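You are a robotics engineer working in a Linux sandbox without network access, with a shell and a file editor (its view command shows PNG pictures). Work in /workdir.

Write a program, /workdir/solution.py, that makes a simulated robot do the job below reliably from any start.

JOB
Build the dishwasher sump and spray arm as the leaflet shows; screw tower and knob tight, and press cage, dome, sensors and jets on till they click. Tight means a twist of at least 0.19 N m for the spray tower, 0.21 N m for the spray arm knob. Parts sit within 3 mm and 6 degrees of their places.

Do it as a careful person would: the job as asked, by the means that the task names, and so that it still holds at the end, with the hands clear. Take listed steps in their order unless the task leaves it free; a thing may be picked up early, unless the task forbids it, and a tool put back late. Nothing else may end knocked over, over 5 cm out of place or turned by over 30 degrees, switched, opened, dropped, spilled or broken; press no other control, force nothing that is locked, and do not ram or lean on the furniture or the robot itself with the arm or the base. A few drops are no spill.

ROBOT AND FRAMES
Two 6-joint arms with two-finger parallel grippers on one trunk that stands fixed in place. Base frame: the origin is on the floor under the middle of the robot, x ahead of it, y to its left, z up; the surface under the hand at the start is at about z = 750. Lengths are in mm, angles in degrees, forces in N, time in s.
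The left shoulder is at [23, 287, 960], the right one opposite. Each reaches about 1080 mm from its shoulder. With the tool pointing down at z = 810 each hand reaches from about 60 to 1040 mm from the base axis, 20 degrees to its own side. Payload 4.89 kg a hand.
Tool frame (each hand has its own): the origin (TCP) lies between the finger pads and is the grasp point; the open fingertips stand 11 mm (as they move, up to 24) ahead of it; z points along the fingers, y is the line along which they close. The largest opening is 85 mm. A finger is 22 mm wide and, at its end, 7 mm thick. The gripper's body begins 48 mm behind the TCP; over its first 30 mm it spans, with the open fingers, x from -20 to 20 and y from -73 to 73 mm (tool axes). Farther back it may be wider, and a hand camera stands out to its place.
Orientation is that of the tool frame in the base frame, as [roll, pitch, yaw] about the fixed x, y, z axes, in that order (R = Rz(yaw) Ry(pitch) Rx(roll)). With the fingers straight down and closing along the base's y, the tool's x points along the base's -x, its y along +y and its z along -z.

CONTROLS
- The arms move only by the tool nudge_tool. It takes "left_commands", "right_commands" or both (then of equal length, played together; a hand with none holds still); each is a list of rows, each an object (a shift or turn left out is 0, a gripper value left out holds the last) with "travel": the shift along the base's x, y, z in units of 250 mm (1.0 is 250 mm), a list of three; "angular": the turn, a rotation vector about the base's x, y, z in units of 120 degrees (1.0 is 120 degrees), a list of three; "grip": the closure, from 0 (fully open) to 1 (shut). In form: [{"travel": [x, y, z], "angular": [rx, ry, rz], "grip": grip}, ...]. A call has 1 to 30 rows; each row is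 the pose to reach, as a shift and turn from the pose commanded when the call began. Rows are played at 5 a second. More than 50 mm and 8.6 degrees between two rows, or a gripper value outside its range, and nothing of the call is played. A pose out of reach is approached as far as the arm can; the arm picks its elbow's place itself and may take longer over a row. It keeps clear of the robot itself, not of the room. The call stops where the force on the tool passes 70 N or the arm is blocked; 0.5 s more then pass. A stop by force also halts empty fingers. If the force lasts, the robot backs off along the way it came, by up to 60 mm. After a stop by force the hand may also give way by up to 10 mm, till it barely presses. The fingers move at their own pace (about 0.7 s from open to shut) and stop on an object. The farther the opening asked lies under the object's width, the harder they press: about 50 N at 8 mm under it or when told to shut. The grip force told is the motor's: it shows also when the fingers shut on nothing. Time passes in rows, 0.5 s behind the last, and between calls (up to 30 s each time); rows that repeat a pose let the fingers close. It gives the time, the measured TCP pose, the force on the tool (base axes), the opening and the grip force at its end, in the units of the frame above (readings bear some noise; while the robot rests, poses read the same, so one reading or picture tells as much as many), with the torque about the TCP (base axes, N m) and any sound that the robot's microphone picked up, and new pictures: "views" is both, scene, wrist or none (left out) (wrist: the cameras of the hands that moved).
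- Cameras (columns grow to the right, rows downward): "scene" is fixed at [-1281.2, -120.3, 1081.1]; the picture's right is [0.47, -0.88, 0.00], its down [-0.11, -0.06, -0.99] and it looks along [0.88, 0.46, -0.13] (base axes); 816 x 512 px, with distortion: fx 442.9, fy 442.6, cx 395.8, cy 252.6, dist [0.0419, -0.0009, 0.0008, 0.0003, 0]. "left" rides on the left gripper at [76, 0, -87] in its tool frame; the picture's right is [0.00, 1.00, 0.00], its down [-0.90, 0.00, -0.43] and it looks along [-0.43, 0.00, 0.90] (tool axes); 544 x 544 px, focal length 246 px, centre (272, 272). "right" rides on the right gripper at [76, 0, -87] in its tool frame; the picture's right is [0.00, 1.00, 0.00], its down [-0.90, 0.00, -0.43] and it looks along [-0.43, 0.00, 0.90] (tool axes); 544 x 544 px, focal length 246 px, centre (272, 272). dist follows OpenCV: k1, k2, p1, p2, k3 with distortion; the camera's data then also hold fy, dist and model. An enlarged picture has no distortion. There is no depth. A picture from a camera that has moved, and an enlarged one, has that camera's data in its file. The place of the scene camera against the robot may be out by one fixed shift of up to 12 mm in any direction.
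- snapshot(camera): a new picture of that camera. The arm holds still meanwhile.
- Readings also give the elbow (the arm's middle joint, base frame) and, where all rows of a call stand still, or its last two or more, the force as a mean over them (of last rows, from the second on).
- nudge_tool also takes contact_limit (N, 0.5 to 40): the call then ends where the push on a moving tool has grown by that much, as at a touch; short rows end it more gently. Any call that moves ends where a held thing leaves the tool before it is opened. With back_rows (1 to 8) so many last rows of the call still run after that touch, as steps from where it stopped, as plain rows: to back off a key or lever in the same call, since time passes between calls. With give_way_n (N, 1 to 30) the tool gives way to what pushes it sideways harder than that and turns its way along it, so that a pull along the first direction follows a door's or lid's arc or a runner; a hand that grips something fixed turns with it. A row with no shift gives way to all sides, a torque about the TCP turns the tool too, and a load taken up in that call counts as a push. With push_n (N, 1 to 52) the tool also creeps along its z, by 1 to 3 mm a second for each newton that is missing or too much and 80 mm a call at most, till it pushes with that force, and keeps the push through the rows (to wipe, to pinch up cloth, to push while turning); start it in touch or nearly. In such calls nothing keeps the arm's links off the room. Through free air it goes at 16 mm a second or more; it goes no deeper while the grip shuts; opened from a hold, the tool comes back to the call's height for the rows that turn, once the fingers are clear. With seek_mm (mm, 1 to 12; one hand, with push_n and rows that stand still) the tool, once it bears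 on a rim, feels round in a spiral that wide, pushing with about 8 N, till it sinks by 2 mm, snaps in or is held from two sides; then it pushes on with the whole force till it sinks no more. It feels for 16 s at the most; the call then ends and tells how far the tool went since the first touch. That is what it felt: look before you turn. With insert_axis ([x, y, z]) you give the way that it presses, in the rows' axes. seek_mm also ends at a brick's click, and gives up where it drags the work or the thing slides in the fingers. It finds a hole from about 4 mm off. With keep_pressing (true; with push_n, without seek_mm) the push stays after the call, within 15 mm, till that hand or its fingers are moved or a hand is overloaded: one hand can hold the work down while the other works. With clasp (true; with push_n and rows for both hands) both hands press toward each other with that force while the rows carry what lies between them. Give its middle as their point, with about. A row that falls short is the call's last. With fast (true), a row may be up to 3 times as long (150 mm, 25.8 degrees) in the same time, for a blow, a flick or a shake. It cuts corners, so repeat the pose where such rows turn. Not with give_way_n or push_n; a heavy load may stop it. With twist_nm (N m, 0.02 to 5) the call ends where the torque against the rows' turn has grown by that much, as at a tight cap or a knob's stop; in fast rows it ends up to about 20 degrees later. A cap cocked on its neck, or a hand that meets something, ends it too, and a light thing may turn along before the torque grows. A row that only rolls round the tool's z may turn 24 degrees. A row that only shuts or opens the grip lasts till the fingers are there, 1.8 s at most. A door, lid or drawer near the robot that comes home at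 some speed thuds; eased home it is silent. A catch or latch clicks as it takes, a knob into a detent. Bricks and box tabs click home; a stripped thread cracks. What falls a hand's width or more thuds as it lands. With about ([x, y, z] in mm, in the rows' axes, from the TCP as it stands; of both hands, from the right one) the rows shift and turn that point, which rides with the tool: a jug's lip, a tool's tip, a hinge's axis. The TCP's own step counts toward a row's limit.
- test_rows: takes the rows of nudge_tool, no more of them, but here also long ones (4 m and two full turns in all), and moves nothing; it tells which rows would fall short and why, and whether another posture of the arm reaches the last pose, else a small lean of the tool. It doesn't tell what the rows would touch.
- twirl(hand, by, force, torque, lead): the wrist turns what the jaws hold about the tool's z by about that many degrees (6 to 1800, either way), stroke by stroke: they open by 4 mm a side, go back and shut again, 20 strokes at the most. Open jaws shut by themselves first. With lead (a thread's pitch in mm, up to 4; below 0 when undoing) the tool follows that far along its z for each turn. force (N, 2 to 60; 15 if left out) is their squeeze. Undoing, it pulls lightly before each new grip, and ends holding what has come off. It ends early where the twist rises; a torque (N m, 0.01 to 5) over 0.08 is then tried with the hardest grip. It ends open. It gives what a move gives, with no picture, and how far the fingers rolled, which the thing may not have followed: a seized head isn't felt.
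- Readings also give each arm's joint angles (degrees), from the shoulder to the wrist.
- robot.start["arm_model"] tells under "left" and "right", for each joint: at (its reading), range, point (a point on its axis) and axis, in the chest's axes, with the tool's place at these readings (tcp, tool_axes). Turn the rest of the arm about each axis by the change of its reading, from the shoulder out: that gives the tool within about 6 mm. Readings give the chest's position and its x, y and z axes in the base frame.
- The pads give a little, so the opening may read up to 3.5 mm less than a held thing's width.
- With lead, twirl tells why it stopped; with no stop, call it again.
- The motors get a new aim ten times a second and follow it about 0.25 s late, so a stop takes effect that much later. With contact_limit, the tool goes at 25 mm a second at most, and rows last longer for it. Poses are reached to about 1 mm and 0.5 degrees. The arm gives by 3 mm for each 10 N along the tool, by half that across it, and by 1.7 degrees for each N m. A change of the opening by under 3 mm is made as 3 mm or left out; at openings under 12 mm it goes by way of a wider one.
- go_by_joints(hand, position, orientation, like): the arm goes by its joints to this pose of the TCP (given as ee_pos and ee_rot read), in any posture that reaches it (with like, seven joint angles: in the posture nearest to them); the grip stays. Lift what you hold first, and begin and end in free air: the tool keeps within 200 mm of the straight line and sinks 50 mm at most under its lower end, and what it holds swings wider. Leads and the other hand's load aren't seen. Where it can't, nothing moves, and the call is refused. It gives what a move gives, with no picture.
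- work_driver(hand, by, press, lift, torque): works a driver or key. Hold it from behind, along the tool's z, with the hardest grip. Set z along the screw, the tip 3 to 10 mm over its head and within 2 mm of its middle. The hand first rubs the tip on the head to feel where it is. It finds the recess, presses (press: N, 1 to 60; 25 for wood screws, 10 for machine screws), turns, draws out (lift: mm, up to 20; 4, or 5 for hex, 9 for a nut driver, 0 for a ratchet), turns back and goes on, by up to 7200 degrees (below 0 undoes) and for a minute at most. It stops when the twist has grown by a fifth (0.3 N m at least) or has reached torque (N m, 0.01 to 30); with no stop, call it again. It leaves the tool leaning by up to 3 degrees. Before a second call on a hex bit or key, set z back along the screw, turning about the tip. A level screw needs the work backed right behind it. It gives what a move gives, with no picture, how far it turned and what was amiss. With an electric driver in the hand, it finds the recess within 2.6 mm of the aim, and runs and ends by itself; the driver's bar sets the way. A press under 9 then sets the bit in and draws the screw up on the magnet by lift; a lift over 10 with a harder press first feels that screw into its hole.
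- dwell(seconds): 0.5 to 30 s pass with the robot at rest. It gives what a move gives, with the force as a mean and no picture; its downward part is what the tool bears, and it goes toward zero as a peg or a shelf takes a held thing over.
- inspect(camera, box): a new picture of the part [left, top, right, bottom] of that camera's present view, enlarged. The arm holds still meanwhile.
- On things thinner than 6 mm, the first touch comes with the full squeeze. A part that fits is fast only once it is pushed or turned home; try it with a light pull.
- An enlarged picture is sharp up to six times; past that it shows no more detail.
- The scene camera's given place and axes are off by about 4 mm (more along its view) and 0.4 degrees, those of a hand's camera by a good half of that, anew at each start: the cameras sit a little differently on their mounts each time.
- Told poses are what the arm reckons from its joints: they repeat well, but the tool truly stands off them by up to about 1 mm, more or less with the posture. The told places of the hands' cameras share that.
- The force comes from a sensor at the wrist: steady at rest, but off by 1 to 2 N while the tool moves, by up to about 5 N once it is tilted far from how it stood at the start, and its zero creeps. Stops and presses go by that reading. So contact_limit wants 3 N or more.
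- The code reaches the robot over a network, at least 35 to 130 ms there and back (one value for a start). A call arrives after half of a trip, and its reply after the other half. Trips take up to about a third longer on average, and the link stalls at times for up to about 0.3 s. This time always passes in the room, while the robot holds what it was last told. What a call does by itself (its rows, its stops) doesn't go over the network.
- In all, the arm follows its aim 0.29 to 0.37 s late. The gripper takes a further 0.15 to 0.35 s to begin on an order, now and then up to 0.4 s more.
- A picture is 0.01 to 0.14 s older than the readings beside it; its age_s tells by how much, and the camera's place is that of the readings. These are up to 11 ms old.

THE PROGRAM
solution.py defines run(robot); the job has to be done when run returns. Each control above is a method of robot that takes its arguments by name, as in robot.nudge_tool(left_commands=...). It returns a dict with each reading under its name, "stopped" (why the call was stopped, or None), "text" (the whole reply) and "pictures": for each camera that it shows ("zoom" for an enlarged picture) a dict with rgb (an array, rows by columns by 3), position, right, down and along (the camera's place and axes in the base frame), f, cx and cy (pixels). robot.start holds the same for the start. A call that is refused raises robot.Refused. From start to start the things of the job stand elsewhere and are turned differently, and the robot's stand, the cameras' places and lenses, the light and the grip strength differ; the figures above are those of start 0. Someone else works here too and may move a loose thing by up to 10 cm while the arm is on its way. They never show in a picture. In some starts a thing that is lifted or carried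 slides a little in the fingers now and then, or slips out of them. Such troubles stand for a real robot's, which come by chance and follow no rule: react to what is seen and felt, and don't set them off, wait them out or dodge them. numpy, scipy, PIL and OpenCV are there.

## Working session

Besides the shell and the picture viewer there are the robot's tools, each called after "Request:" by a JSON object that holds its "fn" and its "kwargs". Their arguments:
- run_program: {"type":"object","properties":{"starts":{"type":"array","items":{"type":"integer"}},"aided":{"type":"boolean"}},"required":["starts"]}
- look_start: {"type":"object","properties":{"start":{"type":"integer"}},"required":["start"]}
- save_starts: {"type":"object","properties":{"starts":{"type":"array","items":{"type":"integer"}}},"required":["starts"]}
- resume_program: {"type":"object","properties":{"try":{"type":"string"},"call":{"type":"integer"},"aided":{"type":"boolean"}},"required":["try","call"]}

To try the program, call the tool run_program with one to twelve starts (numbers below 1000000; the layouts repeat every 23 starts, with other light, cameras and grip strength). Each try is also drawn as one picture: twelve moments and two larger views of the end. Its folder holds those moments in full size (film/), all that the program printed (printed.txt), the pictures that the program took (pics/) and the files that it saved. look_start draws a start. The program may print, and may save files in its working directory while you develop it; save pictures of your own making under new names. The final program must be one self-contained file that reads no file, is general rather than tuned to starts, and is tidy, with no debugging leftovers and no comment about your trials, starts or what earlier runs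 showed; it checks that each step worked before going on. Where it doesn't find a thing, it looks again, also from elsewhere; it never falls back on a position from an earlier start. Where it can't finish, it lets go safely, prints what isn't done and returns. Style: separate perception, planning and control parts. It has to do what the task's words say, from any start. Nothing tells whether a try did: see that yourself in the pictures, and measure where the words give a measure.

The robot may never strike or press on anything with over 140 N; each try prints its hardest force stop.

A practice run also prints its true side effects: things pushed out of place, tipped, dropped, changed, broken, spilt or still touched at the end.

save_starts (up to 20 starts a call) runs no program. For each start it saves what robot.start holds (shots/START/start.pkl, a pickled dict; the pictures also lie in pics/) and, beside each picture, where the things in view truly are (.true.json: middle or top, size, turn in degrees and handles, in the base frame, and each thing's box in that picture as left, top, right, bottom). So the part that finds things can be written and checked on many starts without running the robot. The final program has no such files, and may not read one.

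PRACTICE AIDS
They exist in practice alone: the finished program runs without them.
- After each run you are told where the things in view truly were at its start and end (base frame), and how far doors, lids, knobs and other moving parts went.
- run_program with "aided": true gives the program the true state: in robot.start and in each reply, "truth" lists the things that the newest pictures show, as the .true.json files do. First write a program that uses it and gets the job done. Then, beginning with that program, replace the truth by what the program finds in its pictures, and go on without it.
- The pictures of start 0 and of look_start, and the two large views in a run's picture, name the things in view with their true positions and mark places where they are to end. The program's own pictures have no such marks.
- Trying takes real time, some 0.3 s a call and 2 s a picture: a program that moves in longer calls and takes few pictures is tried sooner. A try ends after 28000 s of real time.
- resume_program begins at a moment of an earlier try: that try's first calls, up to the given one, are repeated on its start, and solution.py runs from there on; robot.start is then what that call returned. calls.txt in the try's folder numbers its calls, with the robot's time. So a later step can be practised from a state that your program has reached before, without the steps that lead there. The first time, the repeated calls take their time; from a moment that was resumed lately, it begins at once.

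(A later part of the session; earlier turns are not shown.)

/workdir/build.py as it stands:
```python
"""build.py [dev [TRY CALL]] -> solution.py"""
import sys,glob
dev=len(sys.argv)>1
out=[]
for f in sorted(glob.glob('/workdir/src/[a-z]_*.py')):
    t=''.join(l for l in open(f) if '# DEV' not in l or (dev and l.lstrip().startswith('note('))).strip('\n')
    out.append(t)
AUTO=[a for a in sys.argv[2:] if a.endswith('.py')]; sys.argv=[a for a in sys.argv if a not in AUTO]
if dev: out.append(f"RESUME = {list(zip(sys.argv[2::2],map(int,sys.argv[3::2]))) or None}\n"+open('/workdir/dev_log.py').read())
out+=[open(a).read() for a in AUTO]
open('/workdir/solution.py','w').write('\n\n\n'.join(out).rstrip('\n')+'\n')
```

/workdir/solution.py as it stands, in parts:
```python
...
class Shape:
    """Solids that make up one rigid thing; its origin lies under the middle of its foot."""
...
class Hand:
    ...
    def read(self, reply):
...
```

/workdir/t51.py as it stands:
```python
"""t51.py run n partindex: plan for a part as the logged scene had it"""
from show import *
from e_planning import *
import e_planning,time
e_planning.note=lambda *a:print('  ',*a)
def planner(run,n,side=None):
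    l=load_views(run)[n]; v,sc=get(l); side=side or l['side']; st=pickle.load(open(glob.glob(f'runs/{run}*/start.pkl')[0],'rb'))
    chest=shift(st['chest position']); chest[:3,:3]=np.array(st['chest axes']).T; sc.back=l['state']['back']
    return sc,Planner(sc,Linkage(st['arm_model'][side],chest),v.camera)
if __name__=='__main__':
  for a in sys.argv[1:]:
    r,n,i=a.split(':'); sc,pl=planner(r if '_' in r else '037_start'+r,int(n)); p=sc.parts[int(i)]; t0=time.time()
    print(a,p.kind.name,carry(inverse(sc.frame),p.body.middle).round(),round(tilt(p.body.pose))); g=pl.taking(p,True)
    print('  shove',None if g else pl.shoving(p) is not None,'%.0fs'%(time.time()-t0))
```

View /workdir/tmp/o.png

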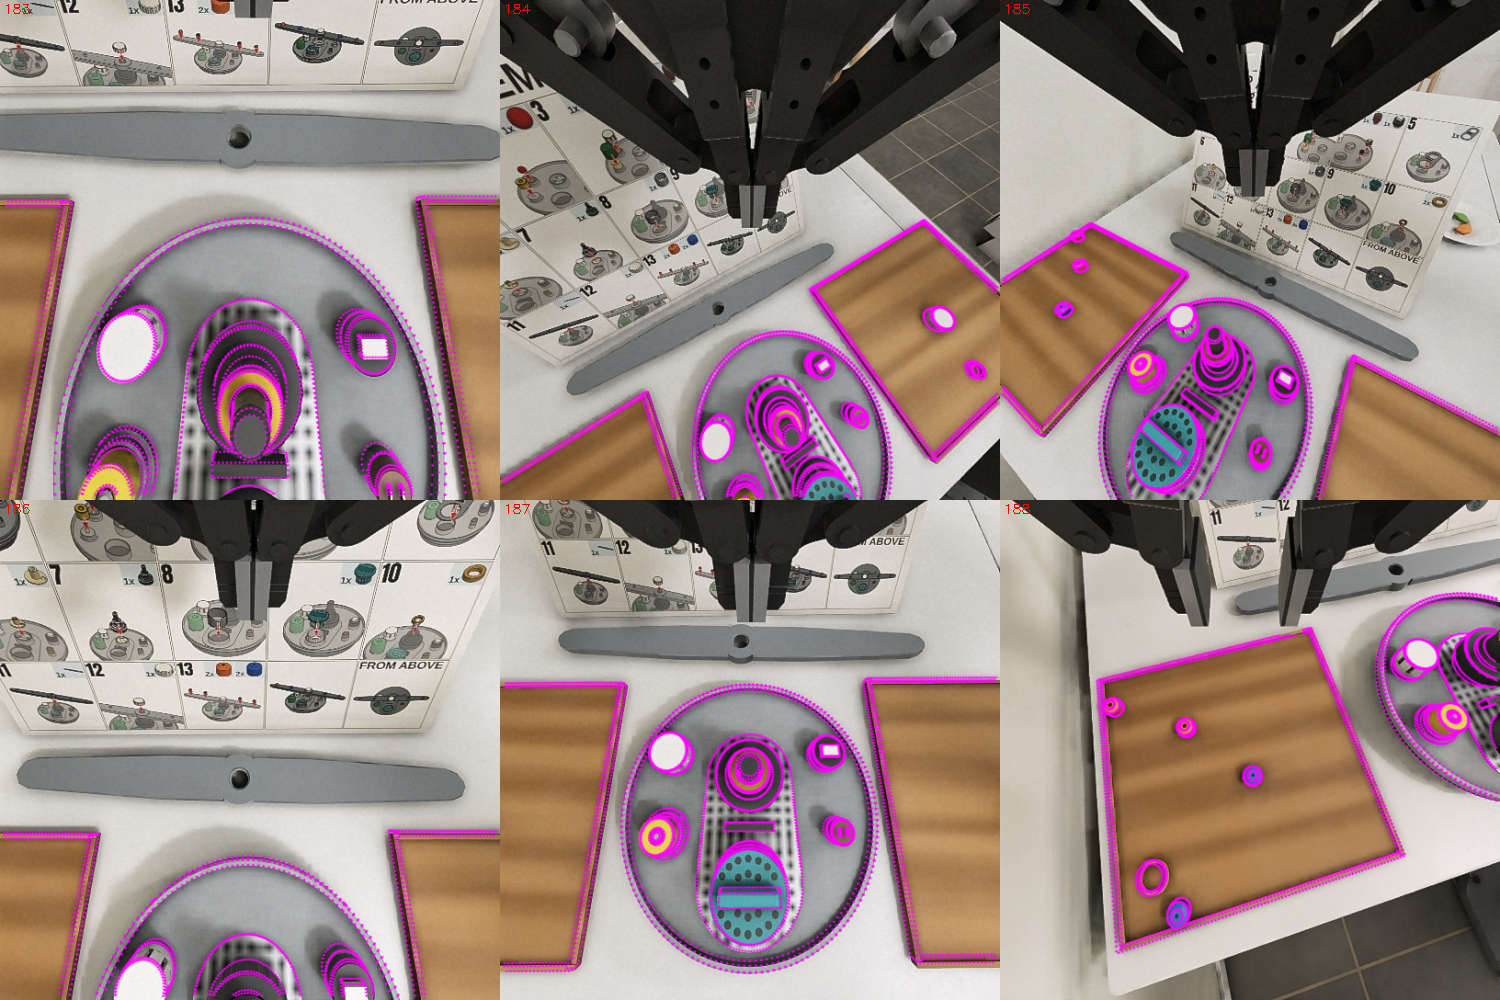

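```bash
cd /workdir
python3 build.py dev && python3 -c "import ast;ast.parse(open('solution.py').read())" && grep -c exp_drop solution.py; grep -c "DROPPED" solution.py
```

```text
0
0
```

Request:
{"fn": "run_program", "kwargs": {"starts": [172,173,174,175,176,177,178,179,180,181,182,183], "aided": true}}

```text
start 172: the program ran to its end; ended at 1656 s after 870 calls; force stops 0; side effects: none; picture: runs/039_start172/film.png
truly, at the start (base frame, mm): sump housing middle [623.0, 117.0, 784.0], turned -138.0 degrees; check ball middle [942.0, 300.0, 767.0], turned -147.0 degrees; overfill float middle [842.0, 411.0, 768.0], turned 112.0 degrees; sump screen middle [840.0, 257.0, 765.0], turned -45.0 degrees; diverter disc middle [312.0, -47.0, 769.0], turned 117.0 degrees; fine filter middle [481.0, -113.0, 775.0], turned -135.0 degrees; coarse filter middle [377.0, -152.0, 782.0], turned 151.0 degrees; arm bearing ring middle [457.0, -24.0, 762.0], turned -135.0 degrees; lower spray arm middle [728.0, 4.0, 761.0], turned -135.0 degrees; ball cage middle [793.0, 392.0, 770.0], turned -137.0 degrees; float dome middle [699.0, 334.0, 775.0], turned -41.0 degrees; turbidity sensor middle [409.0, 59.0, 773.0], turned 127.0 degrees; heat sensor middle [373.0, 13.0, 767.0], turned -63.0 degrees; spray tower middle [502.0, -50.0, 778.0], turned -152.0 degrees; spray arm knob middle [399.0, -82.0, 766.0], turned -135.0 degrees; blue spray jet middle [763.0, 330.0, 765.0], turned -38.0 degrees
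truly, at the end (base frame, mm): sump housing middle [623.0, 116.0, 784.0], turned -138.0 degrees; check ball middle [699.0, 132.0, 803.0], turned 146.0 degrees; overfill float middle [660.0, 180.0, 807.0], turned 52.0 degrees; sump screen middle [610.0, 130.0, 793.0], turned -139.0 degrees; coarse filter middle [586.0, 158.0, 814.0], turned -138.0 degrees; arm bearing ring middle [638.0, 100.0, 847.0], turned -166.0 degrees; lower spray arm middle [637.0, 99.0, 861.0], turned -137.0 degrees; ball cage middle [700.0, 132.0, 806.0], turned -132.0 degrees; float dome middle [660.0, 179.0, 808.0], turned -70.0 degrees; turbidity sensor middle [598.0, 41.0, 804.0], turned 41.0 degrees; heat sensor middle [555.0, 84.0, 800.0], turned -138.0 degrees; spray tower middle [637.0, 100.0, 838.0], turned -156.0 degrees; spray arm knob middle [637.0, 100.0, 877.0], turned -29.0 degrees; blue spray jet middle [707.0, 164.0, 873.0], turned 53.0 degrees; blue spray jet middle [567.0, 35.0, 873.0], turned -124.0 degrees; orange spray jet middle [766.0, 218.0, 873.0], turned 113.0 degrees
All parts are fitted.
calls 870 t 1656.0 cpu 216

start 173: the program ran to its end; ended at 1530 s after 849 calls; force stops 0; side effects: none; picture: runs/039_start173/film.png
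truly, at the start (base frame, mm): sump housing middle [572.0, 28.0, 784.0], turned -135.0 degrees; check ball middle [699.0, 177.0, 767.0], turned 102.0 degrees; overfill float middle [690.0, 235.0, 768.0], turned -135.0 degrees; sump screen middle [805.0, 151.0, 765.0], turned -45.0 degrees; diverter disc middle [371.0, -78.0, 768.0], turned 111.0 degrees; fine filter middle [424.0, -217.0, 775.0], turned -32.0 degrees; coarse filter middle [294.0, -208.0, 782.0], turned 66.0 degrees; arm bearing ring middle [421.0, -130.0, 762.0], turned -135.0 degrees; lower spray arm middle [693.0, -102.0, 761.0], turned -135.0 degrees; ball cage middle [733.0, 277.0, 770.0], turned -135.0 degrees; float dome middle [646.0, 191.0, 775.0], turned -135.0 degrees; turbidity sensor middle [309.0, -108.0, 773.0], turned -142.0 degrees; heat sensor middle [395.0, -355.0, 759.0], turned -75.0 degrees; spray tower middle [503.0, -161.0, 797.0], turned -135.0 degrees; spray arm knob middle [363.0, -188.0, 766.0], turned -135.0 degrees; blue spray jet middle [905.0, 213.0, 765.0], turned 173.0 degrees
truly, at the end (base frame, mm): sump housing middle [572.0, 28.0, 784.0], turned -135.0 degrees; check ball middle [649.0, 48.0, 803.0], turned 102.0 degrees; overfill float middle [606.0, 93.0, 807.0], turned -135.0 degrees; sump screen middle [559.0, 42.0, 793.0], turned -134.0 degrees; fine filter middle [533.0, 68.0, 803.0], turned -32.0 degrees; coarse filter middle [533.0, 68.0, 814.0], turned -135.0 degrees; lower spray arm middle [588.0, 12.0, 861.0], turned 46.0 degrees; ball cage middle [648.0, 48.0, 806.0], turned -135.0 degrees; float dome middle [606.0, 93.0, 808.0], turned -165.0 degrees; turbidity sensor middle [552.0, -48.0, 804.0], turned -135.0 degrees; heat sensor middle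 [507.0, -9.0, 800.0], turned 46.0 degrees; spray tower middle [588.0, 12.0, 839.0], turned 89.0 degrees; spray arm knob middle [588.0, 12.0, 877.0], turned -36.0 degrees; blue spray jet middle [654.0, 80.0, 873.0], turned 174.0 degrees; blue spray jet middle [522.0, -56.0, 873.0], turned -106.0 degrees; orange spray jet middle [710.0, 138.0, 873.0], turned 109.0 degrees
All parts are fitted.
calls 849 t 1529.5 cpu 166

start 174: the program ran to its end; ended at 1465 s after 785 calls; force stops 0; side effects: none; picture: runs/039_start174/film.png
truly, at the start (base frame, mm): sump housing middle [614.0, 111.0, 784.0], turned -136.0 degrees; check ball middle [817.0, 441.0, 767.0], turned -139.0 degrees; overfill float middle [726.0, 341.0, 768.0], turned -135.0 degrees; sump screen middle [840.0, 257.0, 765.0], turned -45.0 degrees; diverter disc middle [320.0, -65.0, 769.0], turned -135.0 degrees; fine filter middle [481.0, -113.0, 775.0], turned -135.0 degrees; coarse filter middle [423.0, -171.0, 782.0], turned -135.0 degrees; arm bearing ring middle [457.0, -24.0, 762.0], turned -135.0 degrees; lower spray arm middle [722.0, 1.0, 761.0], turned -136.0 degrees; ball cage middle [768.0, 383.0, 770.0], turned -135.0 degrees; float dome middle [682.0, 297.0, 775.0], turned -135.0 degrees; turbidity sensor middle [430.0, 51.0, 773.0], turned -135.0 degrees; heat sensor middle [409.0, 12.0, 767.0], turned 174.0 degrees; spray tower middle [539.0, -55.0, 797.0], turned -135.0 degrees; spray arm knob middle [395.0, -62.0, 766.0], turned -69.0 degrees; blue spray jet middle [841.0, 374.0, 765.0], turned -135.0 degrees
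truly, at the end (base frame, mm): sump housing middle [614.0, 110.0, 784.0], turned -136.0 degrees; check ball middle [690.0, 128.0, 803.0], turned 131.0 degrees; overfill float middle [649.0, 174.0, 807.0], turned -135.0 degrees; sump screen middle [600.0, 124.0, 793.0], turned -137.0 degrees; fine filter middle [576.0, 151.0, 803.0], turned -135.0 degrees; coarse filter middle [575.0, 151.0, 814.0], turned 43.0 degrees; lower spray arm middle [629.0, 94.0, 861.0], turned -136.0 degrees; ball cage middle [690.0, 128.0, 806.0], turned -135.0 degrees; float dome middle [649.0, 175.0, 808.0], turned -165.0 degrees; turbidity sensor middle [592.0, 35.0, 804.0], turned -136.0 degrees; heat sensor middle [548.0, 75.0, 800.0], turned -135.0 degrees; spray tower middle [629.0, 95.0, 838.0], turned 93.0 degrees; spray arm knob middle [629.0, 95.0, 877.0], turned 28.0 degrees; blue spray jet middle [561.0, 28.0, 872.0], turned 136.0 degrees; blue spray jet middle [697.0, 160.0, 872.0], turned -112.0 degrees; orange spray jet middle [503.0, -28.0, 872.0], turned 149.0 degrees
All parts are fitted.
calls 785 t 1464.8 cpu 171

start 175: the program ran to its end; ended at 1643 s after 841 calls; force stops 0; side effects: none; picture: runs/039_start175/film.png
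truly, at the start (base frame, mm): sump housing middle [637.0, 99.0, 784.0], turned -133.0 degrees; check ball middle [846.0, 310.0, 767.0], turned 106.0 degrees; overfill float middle [761.0, 305.0, 768.0], turned -135.0 degrees; sump screen middle [875.0, 222.0, 765.0], turned -45.0 degrees; diverter disc middle [341.0, -116.0, 769.0], turned 0.0 degrees; fine filter middle [516.0, -149.0, 775.0], turned -135.0 degrees; coarse filter middle [458.0, -207.0, 782.0], turned -135.0 degrees; arm bearing ring middle [492.0, -60.0, 762.0], turned -135.0 degrees; lower spray arm middle [764.0, -31.0, 761.0], turned -135.0 degrees; ball cage middle [803.0, 348.0, 770.0], turned -135.0 degrees; float dome middle [717.0, 261.0, 775.0], turned -135.0 degrees; turbidity sensor middle [349.0, -14.0, 765.0], turned 64.0 degrees; heat sensor middle [410.0, -74.0, 767.0], turned -112.0 degrees; spray tower middle [574.0, -91.0, 797.0], turned -135.0 degrees; spray arm knob middle [414.0, -154.0, 766.0], turned 137.0 degrees; blue spray jet middle [872.0, 363.0, 765.0], turned -152.0 degrees
truly, at the end (base frame, mm): sump housing middle [638.0, 99.0, 784.0], turned -133.0 degrees; check ball middle [713.0, 121.0, 803.0], turned 44.0 degrees; overfill float middle [670.0, 165.0, 807.0], turned -135.0 degrees; sump screen middle [624.0, 112.0, 793.0], turned -133.0 degrees; fine filter middle [598.0, 137.0, 803.0], turned -135.0 degrees; coarse filter middle [598.0, 137.0, 814.0], turned -133.0 degrees; arm bearing ring middle [654.0, 83.0, 847.0], turned -170.0 degrees; lower spray arm middle [654.0, 83.0, 861.0], turned 47.0 degrees; ball cage middle [713.0, 121.0, 806.0], turned -135.0 degrees; float dome middle [670.0, 165.0, 808.0], turned -167.0 degrees; turbidity sensor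 middle [620.0, 22.0, 804.0], turned 47.0 degrees; heat sensor middle [574.0, 60.0, 800.0], turned -133.0 degrees; spray tower middle [654.0, 84.0, 838.0], turned 88.0 degrees; spray arm knob middle [654.0, 84.0, 877.0], turned -123.0 degrees; blue spray jet middle [589.0, 13.0, 872.0], turned 73.0 degrees; blue spray jet middle [718.0, 153.0, 872.0], turned -30.0 degrees
All parts are fitted.
calls 841 t 1643.0 cpu 163

start 176: the program ran to its end; ended at 1518 s after 805 calls; force stops 0; side effects: none; picture: runs/039_start176/film.png
truly, at the start (base frame, mm): sump housing middle [649.0, 154.0, 784.0], turned -135.0 degrees; check ball middle [843.0, 458.0, 767.0], turned -135.0 degrees; overfill float middle [761.0, 376.0, 768.0], turned -135.0 degrees; sump screen middle [875.0, 293.0, 765.0], turned -45.0 degrees; diverter disc middle [332.0, -28.0, 769.0], turned -166.0 degrees; fine filter middle [516.0, -78.0, 775.0], turned -135.0 degrees; coarse filter middle [458.0, -136.0, 782.0], turned -135.0 degrees; arm bearing ring middle [414.0, 1.0, 762.0], turned 18.0 degrees; lower spray arm middle [764.0, 39.0, 761.0], turned -135.0 degrees; ball cage middle [815.0, 427.0, 770.0], turned 133.0 degrees; float dome middle [717.0, 332.0, 775.0], turned -135.0 degrees; turbidity sensor middle [465.0, 86.0, 773.0], turned -135.0 degrees; heat sensor middle [435.0, 49.0, 767.0], turned -165.0 degrees; spray tower middle [574.0, -20.0, 797.0], turned -135.0 degrees; spray arm knob middle [457.0, -40.0, 766.0], turned -122.0 degrees; blue spray jet middle [914.0, 409.0, 765.0], turned 172.0 degrees
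truly, at the end (base frame, mm): sump housing middle [649.0, 154.0, 784.0], turned -135.0 degrees; check ball middle [725.0, 173.0, 803.0], turned -164.0 degrees; overfill float middle [683.0, 219.0, 807.0], turned -136.0 degrees; sump screen middle [636.0, 167.0, 793.0], turned -135.0 degrees; fine filter middle [610.0, 193.0, 803.0], turned -135.0 degrees; coarse filter middle [609.0, 193.0, 814.0], turned -135.0 degrees; lower spray arm middle [664.0, 139.0, 861.0], turned -135.0 degrees; ball cage middle [726.0, 173.0, 806.0], turned 132.0 degrees; float dome middle [683.0, 219.0, 808.0], turned -150.0 degrees; turbidity sensor middle [629.0, 78.0, 804.0], turned -135.0 degrees; heat sensor middle [584.0, 117.0, 800.0], turned 46.0 degrees; spray tower middle [665.0, 138.0, 838.0], turned 93.0 degrees; spray arm knob middle [665.0, 138.0, 877.0], turned -91.0 degrees; blue spray jet middle [732.0, 206.0, 872.0], turned 171.0 degrees; blue spray jet middle [597.0, 71.0, 873.0], turned -41.0 degrees; orange spray jet middle [540.0, 15.0, 873.0], turned -79.0 degrees
All parts are fitted.
calls 805 t 1518.2 cpu 150

start 177: the program ran to its end; ended at 1620 s after 857 calls; force stops 0; side effects: none; picture: runs/039_start177/film.png
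truly, at the start (base frame, mm): sump housing middle [574.0, 87.0, 784.0], turned -134.0 degrees; check ball middle [773.0, 411.0, 767.0], turned -55.0 degrees; overfill float middle [685.0, 321.0, 768.0], turned 85.0 degrees; sump screen middle [805.0, 222.0, 765.0], turned -45.0 degrees; diverter disc middle [311.0, -71.0, 768.0], turned -124.0 degrees; fine filter middle [439.0, -143.0, 775.0], turned -136.0 degrees; coarse filter middle [378.0, -214.0, 782.0], turned -177.0 degrees; arm bearing ring middle [417.0, -53.0, 762.0], turned -136.0 degrees; lower spray arm middle [727.0, 2.0, 761.0], turned -135.0 degrees; ball cage middle [733.0, 348.0, 770.0], turned -135.0 degrees; float dome middle [646.0, 261.0, 775.0], turned -135.0 degrees; turbidity sensor middle [347.0, 4.0, 773.0], turned 172.0 degrees; spray tower middle [498.0, -86.0, 797.0], turned -136.0 degrees; spray arm knob middle [381.0, -88.0, 766.0], turned -134.0 degrees; blue spray jet middle [813.0, 329.0, 765.0], turned 17.0 degrees; blue spray jet middle [715.0, 276.0, 765.0], turned 32.0 degrees
truly, at the end (base frame, mm): sump housing middle [574.0, 88.0, 784.0], turned -137.0 degrees; check ball middle [651.0, 105.0, 803.0], turned -146.0 degrees; overfill float middle [610.0, 151.0, 807.0], turned 82.0 degrees; sump screen middle [561.0, 101.0, 793.0], turned -137.0 degrees; fine filter middle [536.0, 128.0, 803.0], turned -139.0 degrees; coarse filter middle [536.0, 128.0, 814.0], turned -136.0 degrees; lower spray arm middle [590.0, 72.0, 861.0], turned 43.0 degrees; ball cage middle [651.0, 105.0, 806.0], turned -93.0 degrees; float dome middle [611.0, 151.0, 808.0], turned -152.0 degrees; turbidity sensor middle [552.0, 12.0, 804.0], turned -137.0 degrees; heat sensor middle [508.0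, 53.0, 800.0], turned 41.0 degrees; spray tower middle [589.0, 72.0, 838.0], turned 87.0 degrees; spray arm knob middle [589.0, 72.0, 877.0], turned -28.0 degrees; blue spray jet middle [521.0, 7.0, 873.0], turned -75.0 degrees; blue spray jet middle [659.0, 137.0, 873.0], turned 119.0 degrees; orange spray jet middle [717.0, 192.0, 873.0], turned -63.0 degrees
All parts are fitted.
calls 857 t 1619.8 cpu 163

start 178: the program ran to its end; ended at 1552 s after 839 calls; force stops 0; side effects: none; picture: runs/039_start178/film.png
truly, at the start (base frame, mm): sump housing middle [684.0, -14.0, 784.0], turned -132.0 degrees; check ball middle [878.0, 281.0, 767.0], turned -135.0 degrees; overfill float middle [796.0, 199.0, 768.0], turned -135.0 degrees; sump screen middle [911.0, 116.0, 765.0], turned -45.0 degrees; diverter disc middle [390.0, -207.0, 769.0], turned -135.0 degrees; fine filter middle [551.0, -255.0, 775.0], turned -135.0 degrees; coarse filter middle [493.0, -313.0, 782.0], turned -135.0 degrees; arm bearing ring middle [456.0, -179.0, 762.0], turned -127.0 degrees; lower spray arm middle [799.0, -137.0, 761.0], turned -135.0 degrees; ball cage middle [839.0, 242.0, 770.0], turned -135.0 degrees; float dome middle [752.0, 155.0, 775.0], turned -135.0 degrees; turbidity sensor middle [472.0, -111.0, 773.0], turned -176.0 degrees; heat sensor middle [331.0, -183.0, 759.0], turned 120.0 degrees; spray tower middle [609.0, -197.0, 797.0], turned -135.0 degrees; spray arm knob middle [439.0, -248.0, 766.0], turned -60.0 degrees; blue spray jet middle [928.0, 242.0, 765.0], turned 118.0 degrees
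truly, at the end (base frame, mm): sump housing middle [683.0, -15.0, 784.0], turned -133.0 degrees; check ball middle [760.0, 8.0, 803.0], turned -91.0 degrees; overfill float middle [715.0, 51.0, 807.0], turned -136.0 degrees; sump screen middle [670.0, -1.0, 793.0], turned -133.0 degrees; fine filter middle [643.0, 24.0, 803.0], turned -135.0 degrees; coarse filter middle [642.0, 23.0, 814.0], turned -133.0 degrees; arm bearing ring middle [699.0, -30.0, 847.0], turned -163.0 degrees; lower spray arm middle [700.0, -30.0, 861.0], turned 48.0 degrees; ball cage middle [759.0, 9.0, 806.0], turned -135.0 degrees; float dome middle [715.0, 52.0, 808.0], turned -120.0 degrees; turbidity sensor middle [667.0, -92.0, 804.0], turned -131.0 degrees; heat sensor middle [620.0, -54.0, 800.0], turned -133.0 degrees; spray tower middle [700.0, -29.0, 838.0], turned 78.0 degrees; spray arm knob middle [700.0, -29.0, 877.0], turned 34.0 degrees; blue spray jet middle [636.0, -100.0, 872.0], turned -32.0 degrees; blue spray jet middle [763.0, 41.0, 872.0], turned 23.0 degrees
All parts are fitted.
calls 839 t 1552.4 cpu 171

start 179: the program ran to its end; ended at 1674 s after 843 calls; force stops 0; side effects: none; picture: runs/039_start179/film.png
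truly, at the start (base frame, mm): sump housing middle [587.0, 89.0, 784.0], turned -135.0 degrees; check ball middle [854.0, 317.0, 767.0], turned -49.0 degrees; overfill float middle [690.0, 305.0, 768.0], turned -135.0 degrees; sump screen middle [805.0, 222.0, 765.0], turned -45.0 degrees; diverter disc middle [282.0, -107.0, 769.0], turned -96.0 degrees; fine filter middle [455.0, -151.0, 775.0], turned -167.0 degrees; coarse filter middle [389.0, -199.0, 782.0], turned -137.0 degrees; arm bearing ring middle [412.0, -41.0, 762.0], turned -82.0 degrees; lower spray arm middle [693.0, -31.0, 761.0], turned -135.0 degrees; ball cage middle [733.0, 348.0, 770.0], turned -135.0 degrees; float dome middle [646.0, 261.0, 775.0], turned -135.0 degrees; turbidity sensor middle [403.0, 22.0, 773.0], turned -137.0 degrees; heat sensor middle [299.0, -7.0, 759.0], turned 109.0 degrees; spray tower middle [508.0, -87.0, 797.0], turned -137.0 degrees; spray arm knob middle [384.0, -113.0, 766.0], turned 23.0 degrees; blue spray jet middle [784.0, 356.0, 765.0], turned -8.0 degrees
truly, at the end (base frame, mm): sump housing middle [588.0, 89.0, 784.0], turned -138.0 degrees; check ball middle [665.0, 106.0, 803.0], turned -126.0 degrees; overfill float middle [625.0, 152.0, 807.0], turned -138.0 degrees; sump screen middle [575.0, 103.0, 793.0], turned -137.0 degrees; fine filter middle [551.0, 131.0, 803.0], turned -170.0 degrees; coarse filter middle [552.0, 131.0, 814.0], turned -138.0 degrees; lower spray arm middle [603.0, 72.0, 861.0], turned 42.0 degrees; ball cage middle [665.0, 105.0, 806.0], turned -143.0 degrees; float dome middle [625.0, 152.0, 808.0], turned -168.0 degrees; turbidity sensor middle [565.0, 14.0, 804.0], turned -138.0 degrees; heat sensor middle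 [521.0, 55.0, 800.0], turned -137.0 degrees; spray tower middle [603.0, 73.0, 838.0], turned 87.0 degrees; spray arm knob middle [603.0, 73.0, 877.0], turned 130.0 degrees; blue spray jet middle [673.0, 136.0, 873.0], turned 79.0 degrees; blue spray jet middle [532.0, 8.0, 873.0], turned -153.0 degrees; orange spray jet middle [732.0, 190.0, 873.0], turned -48.0 degrees
All parts are fitted.
calls 843 t 1674.3 cpu 285

start 180: the program ran to its end; ended at 1510 s after 813 calls; force stops 0; side effects: none; picture: runs/039_start180/film.png
truly, at the start (base frame, mm): sump housing middle [614.0, 48.0, 784.0], turned -135.0 degrees; check ball middle [808.0, 352.0, 767.0], turned -135.0 degrees; overfill float middle [757.0, 247.0, 768.0], turned -27.0 degrees; sump screen middle [840.0, 187.0, 765.0], turned -45.0 degrees; diverter disc middle [339.0, -109.0, 768.0], turned 163.0 degrees; fine filter middle [489.0, -178.0, 775.0], turned 117.0 degrees; coarse filter middle [399.0, -245.0, 782.0], turned -57.0 degrees; arm bearing ring middle [457.0, -95.0, 762.0], turned -135.0 degrees; lower spray arm middle [728.0, -67.0, 761.0], turned -135.0 degrees; ball cage middle [768.0, 312.0, 770.0], turned -135.0 degrees; float dome middle [682.0, 226.0, 775.0], turned -135.0 degrees; turbidity sensor middle [430.0, -20.0, 773.0], turned -135.0 degrees; heat sensor middle [415.0, -59.0, 767.0], turned -5.0 degrees; spray tower middle [539.0, -126.0, 797.0], turned -135.0 degrees; spray arm knob middle [399.0, -153.0, 766.0], turned -135.0 degrees; blue spray jet middle [731.0, 348.0, 757.0], turned 130.0 degrees
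truly, at the end (base frame, mm): sump housing middle [614.0, 48.0, 784.0], turned -135.0 degrees; check ball middle [691.0, 67.0, 803.0], turned -179.0 degrees; overfill float middle [648.0, 112.0, 807.0], turned -27.0 degrees; sump screen middle [600.0, 60.0, 793.0], turned -135.0 degrees; coarse filter middle [575.0, 88.0, 814.0], turned 44.0 degrees; lower spray arm middle [629.0, 31.0, 861.0], turned -135.0 degrees; ball cage middle [690.0, 67.0, 806.0], turned -134.0 degrees; float dome middle [648.0, 112.0, 808.0], turned -165.0 degrees; turbidity sensor middle [594.0, -29.0, 804.0], turned -135.0 degrees; heat sensor middle [549.0, 11.0, 800.0], turned 44.0 degrees; spray tower middle [629.0, 32.0, 838.0], turned 88.0 degrees; spray arm knob middle [629.0, 32.0, 877.0], turned -37.0 degrees; blue spray jet middle [696.0, 99.0, 872.0], turned -139.0 degrees; blue spray jet middle [562.0, -36.0, 872.0], turned 34.0 degrees; orange spray jet middle [753.0, 155.0, 872.0], turned -22.0 degrees; orange spray jet middle [506.0, -93.0, 873.0], turned 171.0 degrees
All parts are fitted.
calls 813 t 1509.6 cpu 150

start 181: the program ran to its end; ended at 1712 s after 871 calls; force stops 0; side effects: none; picture: runs/039_start181/film.png
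truly, at the start (base frame, mm): sump housing middle [614.0, 48.0, 784.0], turned -135.0 degrees; check ball middle [830.0, 348.0, 767.0], turned -49.0 degrees; overfill float middle [726.0, 270.0, 768.0], turned -135.0 degrees; sump screen middle [840.0, 187.0, 765.0], turned -45.0 degrees; diverter disc middle [320.0, -136.0, 769.0], turned -135.0 degrees; fine filter middle [481.0, -184.0, 775.0], turned -135.0 degrees; coarse filter middle [423.0, -242.0, 782.0], turned -135.0 degrees; arm bearing ring middle [457.0, -95.0, 762.0], turned -135.0 degrees; lower spray arm middle [747.0, -52.0, 761.0], turned -135.0 degrees; ball cage middle [768.0, 312.0, 770.0], turned -135.0 degrees; float dome middle [682.0, 226.0, 775.0], turned -135.0 degrees; turbidity sensor middle [390.0, -65.0, 773.0], turned -143.0 degrees; heat sensor middle [320.0, -211.0, 763.0], turned -144.0 degrees; spray tower middle [539.0, -126.0, 797.0], turned -135.0 degrees; spray arm knob middle [375.0, -183.0, 766.0], turned -144.0 degrees; blue spray jet middle [731.0, 350.0, 757.0], turned -131.0 degrees
truly, at the end (base frame, mm): sump housing middle [614.0, 48.0, 784.0], turned -137.0 degrees; check ball middle [691.0, 65.0, 803.0], turned -126.0 degrees; overfill float middle [650.0, 112.0, 807.0], turned -137.0 degrees; sump screen middle [601.0, 61.0, 793.0], turned -136.0 degrees; fine filter middle [576.0, 88.0, 803.0], turned -136.0 degrees; coarse filter middle [575.0, 89.0, 814.0], turned 43.0 degrees; lower spray arm middle [628.0, 31.0, 861.0], turned 45.0 degrees; ball cage middle [691.0, 65.0, 806.0], turned -107.0 degrees; float dome middle [650.0, 111.0, 808.0], turned -167.0 degrees; turbidity sensor middle [591.0, -28.0, 804.0], turned -137.0 degrees; heat sensor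 middle [548.0, 13.0, 800.0], turned 43.0 degrees; spray tower middle [629.0, 32.0, 838.0], turned 86.0 degrees; spray arm knob middle [629.0, 32.0, 877.0], turned -42.0 degrees; blue spray jet middle [561.0, -36.0, 873.0], turned 139.0 degrees; blue spray jet middle [696.0, 98.0, 873.0], turned -154.0 degrees; orange spray jet middle [504.0, -92.0, 873.0], turned -154.0 degrees
All parts are fitted.
calls 871 t 1711.7 cpu 190

start 182: the program ran to its end; ended at 2092 s after 981 calls; force stops 0; side effects: none; picture: runs/039_start182/film.png
truly, at the start (base frame, mm): sump housing middle [634.0, -39.0, 784.0], turned -135.0 degrees; check ball middle [943.0, 171.0, 767.0], turned 63.0 degrees; overfill float middle [761.0, 164.0, 768.0], turned -135.0 degrees; sump screen middle [875.0, 80.0, 765.0], turned -45.0 degrees; diverter disc middle [354.0, -215.0, 769.0], turned 172.0 degrees; fine filter middle [516.0, -290.0, 775.0], turned -135.0 degrees; coarse filter middle [458.0, -348.0, 782.0], turned -135.0 degrees; arm bearing ring middle [500.0, -212.0, 762.0], turned 38.0 degrees; lower spray arm middle [763.0, -176.0, 761.0], turned -134.0 degrees; ball cage middle [803.0, 206.0, 770.0], turned -135.0 degrees; float dome middle [728.0, 133.0, 775.0], turned 45.0 degrees; turbidity sensor middle [451.0, -139.0, 773.0], turned 25.0 degrees; heat sensor middle [404.0, -165.0, 767.0], turned -88.0 degrees; spray tower middle [574.0, -232.0, 797.0], turned -135.0 degrees; spray arm knob middle [412.0, -265.0, 766.0], turned -175.0 degrees; blue spray jet middle [881.0, 271.0, 757.0], turned -170.0 degrees
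truly, at the end (base frame, mm): sump housing middle [635.0, -38.0, 784.0], turned -140.0 degrees; check ball middle [712.0, -24.0, 803.0], turned -16.0 degrees; overfill float middle [674.0, 24.0, 807.0], turned 174.0 degrees; sump screen middle [623.0, -24.0, 793.0], turned -139.0 degrees; diverter disc middle [650.0, -54.0, 811.0], turned -140.0 degrees; fine filter middle [599.0, 4.0, 803.0], turned -139.0 degrees; coarse filter middle [599.0, 4.0, 814.0], turned -139.0 degrees; arm bearing ring middle [650.0, -55.0, 847.0], turned 10.0 degrees; lower spray arm middle [650.0, -55.0, 861.0], turned -138.0 degrees; ball cage middle [713.0, -24.0, 806.0], turned -140.0 degrees; float dome middle [674.0, 24.0, 808.0], turned 10.0 degrees; turbidity sensor middle [609.0, -112.0, 804.0], turned 40.0 degrees; heat sensor middle [567.0, -69.0, 800.0], turned 39.0 degrees; spray tower middle [649.0, -55.0, 838.0], turned 75.0 degrees; spray arm knob middle [649.0, -55.0, 877.0], turned -77.0 degrees; blue spray jet middle [553.0, -88.0, 795.0], turned 41.0 degrees
Stopped: blue jet went wrong 14 times.
Not done: orange jet, orange jet, blue jet, blue jet.
calls 981 t 2091.8 cpu 321

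start 183: the program ran to its end; ended at 1721 s after 871 calls; force stops 0; side effects: none; picture: runs/039_start183/film.png
truly, at the start (base frame, mm): sump housing middle [644.0, -47.0, 784.0], turned -134.0 degrees; check ball middle [847.0, 154.0, 767.0], turned 30.0 degrees; overfill float middle [902.0, 202.0, 768.0], turned 130.0 degrees; sump screen middle [875.0, 81.0, 765.0], turned -45.0 degrees; diverter disc middle [339.0, -240.0, 769.0], turned -176.0 degrees; fine filter middle [519.0, -277.0, 775.0], turned -133.0 degrees; coarse filter middle [431.0, -332.0, 782.0], turned -115.0 degrees; arm bearing ring middle [492.0, -189.0, 762.0], turned -133.0 degrees; lower spray arm middle [764.0, -173.0, 761.0], turned -135.0 degrees; ball cage middle [808.0, 191.0, 770.0], turned -17.0 degrees; float dome middle [736.0, 117.0, 775.0], turned -77.0 degrees; turbidity sensor middle [463.0, -115.0, 773.0], turned -133.0 degrees; heat sensor middle [408.0, -173.0, 770.0], turned -133.0 degrees; spray tower middle [575.0, -217.0, 797.0], turned -133.0 degrees; spray arm knob middle [436.0, -248.0, 766.0], turned -133.0 degrees; blue spray jet middle [874.0, 233.0, 765.0], turned -140.0 degrees
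truly, at the end (base frame, mm): sump housing middle [648.0, -45.0, 784.0], turned -146.0 degrees; check ball middle [726.0, -39.0, 803.0], turned -37.0 degrees; overfill float middle [693.0, 12.0, 807.0], turned 74.0 degrees; sump screen middle [637.0, -30.0, 793.0], turned -145.0 degrees; fine filter middle [616.0, 0.0, 803.0], turned -143.0 degrees; coarse filter middle [615.0, -1.0, 814.0], turned -144.0 degrees; arm bearing ring middle [660.0, -64.0, 847.0], turned -170.0 degrees; lower spray arm middle [660.0, -64.0, 861.0], turned 36.0 degrees; ball cage middle [726.0, -40.0, 806.0], turned -29.0 degrees; float dome middle [693.0, 12.0, 808.0], turned -119.0 degrees; turbidity sensor middle [614.0, -117.0, 804.0], turned -146.0 degrees; heat sensor middle [577.0, -70.0, 800.0], turned -144.0 degrees; spray tower middle [660.0, -64.0, 838.0], turned 70.0 degrees; spray arm knob middle [660.0, -64.0, 877.0], turned -40.0 degrees; blue spray jet middle [583.0, -120.0, 873.0], turned 46.0 degrees; blue spray jet middle [737.0, -9.0, 873.0], turned -54.0 degrees
All parts are fitted.
calls 871 t 1720.5 cpu 166
```

```bash
cd /workdir; grep -c "looking again" runs/039*/notes.txt; grep "looking again" runs/039*/notes.txt | grep -v start182 | cut -c6-130; awk '/== blue jet/{n++} n>=1' runs/039_start182/notes.txt | grep -v TRUE | sed 's/ ([0-9 ]*)$//' | cut -c1-140 | head -90
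```

```text
runs/039_start172/notes.txt:1
runs/039_start173/notes.txt:1
runs/039_start174/notes.txt:1
runs/039_start175/notes.txt:0
runs/039_start176/notes.txt:0
runs/039_start177/notes.txt:1
runs/039_start178/notes.txt:1
runs/039_start179/notes.txt:0
runs/039_start180/notes.txt:0
runs/039_start181/notes.txt:2
runs/039_start182/notes.txt:14
runs/039_start183/notes.txt:2
039_start172/notes.txt:cage: it has moved; looking again
039_start173/notes.txt:bearing ring: it has moved; looking again
039_start174/notes.txt:screen: it has moved; looking again
039_start177/notes.txt:dome: it has moved; looking again
039_start178/notes.txt:blue jet: the arm did not get to its goal; looking again
039_start181/notes.txt:bearing ring: it slipped out of the fingers; looking again
039_start181/notes.txt:bearing ring: it slipped out of the fingers; looking again
039_start183/notes.txt:bearing ring: it slipped out of the fingers; looking again
039_start183/notes.txt:orange jet: the arm did not get to its goal; looking again
== blue jet call 782 t 1478.2 cpu 154
  [784 p151] grip blue jet 0.54 (29 -29.51 0.00 [-0.  -0.  25.8])
  [786 p152] home in 0.83 [-0.5 -0.5  0. ] -0.00
  [792 p153] home in 0.70 [-0.2  0.   0. ] -0.00
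  [793 p153] gripped 16.70 17 [-0.3 -0.3  0.3]
  [794 p154] in hand 0.56 0.16 [ 1.2  0.1 -1.8] [ 0. -0. -0.]
  [797 p155] arm 0.52 [  -0.6   -0.  -178.6] [ 0.2 -0.1  0.1]
  [799 p156] in hand 0.74 0.06 [ 1.7  0.  -2.5] [ 0.   0.1 -0. ]
  [799 p156] arm 0.52 [  -0.1   -0.  -178.6] [-0.  -0.4  0.1]
  [801 p156] inserted 1.13 1 [-1.1  0.3  0.3]
  [804 p157] arm 0.59 [  -0.5   -0.  -178.6] [-0.  -0.5  0.2]
  [804 p157] seated 0.83 [ 0.  0. -0.] 0.00
== blue jet call 804 t 1512.4 cpu 155
  [807 p158] grip blue jet 10.09 (29 45.49 30.00 [ 9.9 -0.  27.9])
  [810 p159] home in 0.78 [-0.4  0.2  0. ] -0.00
  [817 p160] home in 0.71 [0.3 0.4 0. ] -0.00
  [818 p160] gripped 16.70 17 [-0.4 -0.4 -2.3]
  [819 p161] in hand 0.39 2.44 [-4.9 -0.   7. ] [-0.  25.5 -0. ]
  [823 p162] arm 0.61 [  -0.    -0.  -178.5] [-0.3  0.3 -0. ]
  [825 p163] in hand 0.35 4.01 [-1.8 -0.   9.7] [ 0.  -6.7 -0. ]
  [825 p163] arm 0.47 [  -0.    -0.  -178.2] [-0.3  0.4  0. ]
  [827 p164] in hand 0.45 2.17 [ 2.7  0.1 -0.3] [-0.  16.3 -0. ]
  [827 p164] arm 0.59 [   1.7    0.  -178. ] [-0.3  0.3 -0. ]
  [830 p165] in hand 0.34 0.30 [ 0.2 -0.2 -0. ] [ 0.  -1.6 -0. ]
  [830 p165] arm 0.66 [   0.1    0.  -178.3] [-0.4  0.4 -0.3]
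  [832 p165] inserted 0.47 1 [-2.6  1.3  0.3]
  [835 p166] arm 0.64 [   0.     0.  -178.3] [-0.3  0.4 -0.2]
  [835 p166] seated -0.00 [-0.3 -0.4  0. ] 0.00
  [837 p167] arm 0.50 [   0.9    0.  -178.3] [ 0.3  0.1 -0.2]
  [837 p167] seated 0.04 [ 1.  -0.8 -0. ] 0.00
  [840 p168] arm 0.40 [   1.5    0.  -178.7] [ 0.3 -0.7 -0.2]
  [840 p168] seated 0.01 [ 0.1  0.1 -0. ] 0.00
blue jet: it does not show in its place; looking again
  [845 p169] found blue jet 0.58 [554.7 -91.4 792.6] 0.00
  [849 p171] examined 0.74 [553.3 -87.4 793.5] 141.45 110
  [858 p174] examined 0.70 [553.  -87.4 794.4] 139.51 25
  [858 p174] grip blue jet inf None
  [858 p174] grip blue jet inf None
blue jet: there is no room for the fingers; looking again
  [868 p177] examined 0.71 [553.  -87.5 794.7] 139.61 25
  [868 p177] grip blue jet inf None
  [868 p177] grip blue jet inf None
blue jet: there is no room for the fingers; looking again
  [878 p180] examined 0.70 [553.3 -87.6 794.4] 139.53 25
  [878 p180] grip blue jet inf None
  [878 p180] grip blue jet inf None
blue jet: there is no room for the fingers; looking again
  [888 p183] examined 0.66 [553.1 -87.3 794.9] 139.62 25
  [888 p183] grip blue jet inf None
  [888 p183] grip blue jet inf None
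blue jet: there is no room for the fingers; looking again
  [898 p186] examined 0.70 [553.  -87.5 794.7] 139.74 25
  [898 p186] grip blue jet inf None
  [898 p186] grip blue jet inf None
blue jet: there is no room for the fingers; looking again
  [908 p189] examined 0.70 [553.  -87.5 794.3] 139.94 25
  [908 p189] grip blue jet inf None
  [908 p189] grip blue jet inf None
blue jet: there is no room for the fingers; looking again
  [918 p192] examined 0.71 [553.  -87.5 794.9] 139.67 25
  [918 p192] grip blue jet inf None
  [918 p192] grip blue jet inf None
blue jet: there is no room for the fingers; looking again
  [928 p195] examined 0.70 [553.  -87.6 794.9] 139.60 25
  [928 p195] grip blue jet inf None
  [928 p195] grip blue jet inf None
blue jet: there is no room for the fingers; looking again
  [938 p198] examined 0.70 [553.  -87.7 794.5] 139.86 25
  [938 p198] grip blue jet inf None
  [938 p198] grip blue jet inf None
blue jet: there is no room for the fingers; looking again
  [948 p201] examined 0.70 [552.9 -87.4 794.5] 139.67 25
  [948 p201] grip blue jet inf None
  [948 p201] grip blue jet inf None
blue jet: there is no room for the fingers; looking again
  [958 p204] examined 0.69 [552.9 -87.8 794.4] 139.93 25
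  [958 p204] grip blue jet inf None
  [958 p204] grip blue jet inf None
blue jet: there is no room for the fingers; looking again
  [968 p207] examined 0.70 [552.9 -87.5 794.9] 139.57 25
  [968 p207] grip blue jet inf None
  [968 p207] grip blue jet inf None
blue jet: there is no room for the fingers; looking again
  [978 p210] examined 0.71 [552.9 -87.7 794.6] 139.61 25
  [978 p210] grip blue jet inf None
  [978 p210] grip blue jet inf None
blue jet: there is no room for the fingers; looking again
Stopped: blue jet went wrong 14 times.
Not done: orange jet, orange jet, blue jet, blue jet.
calls 981 t 2091.8 cpu 321
```

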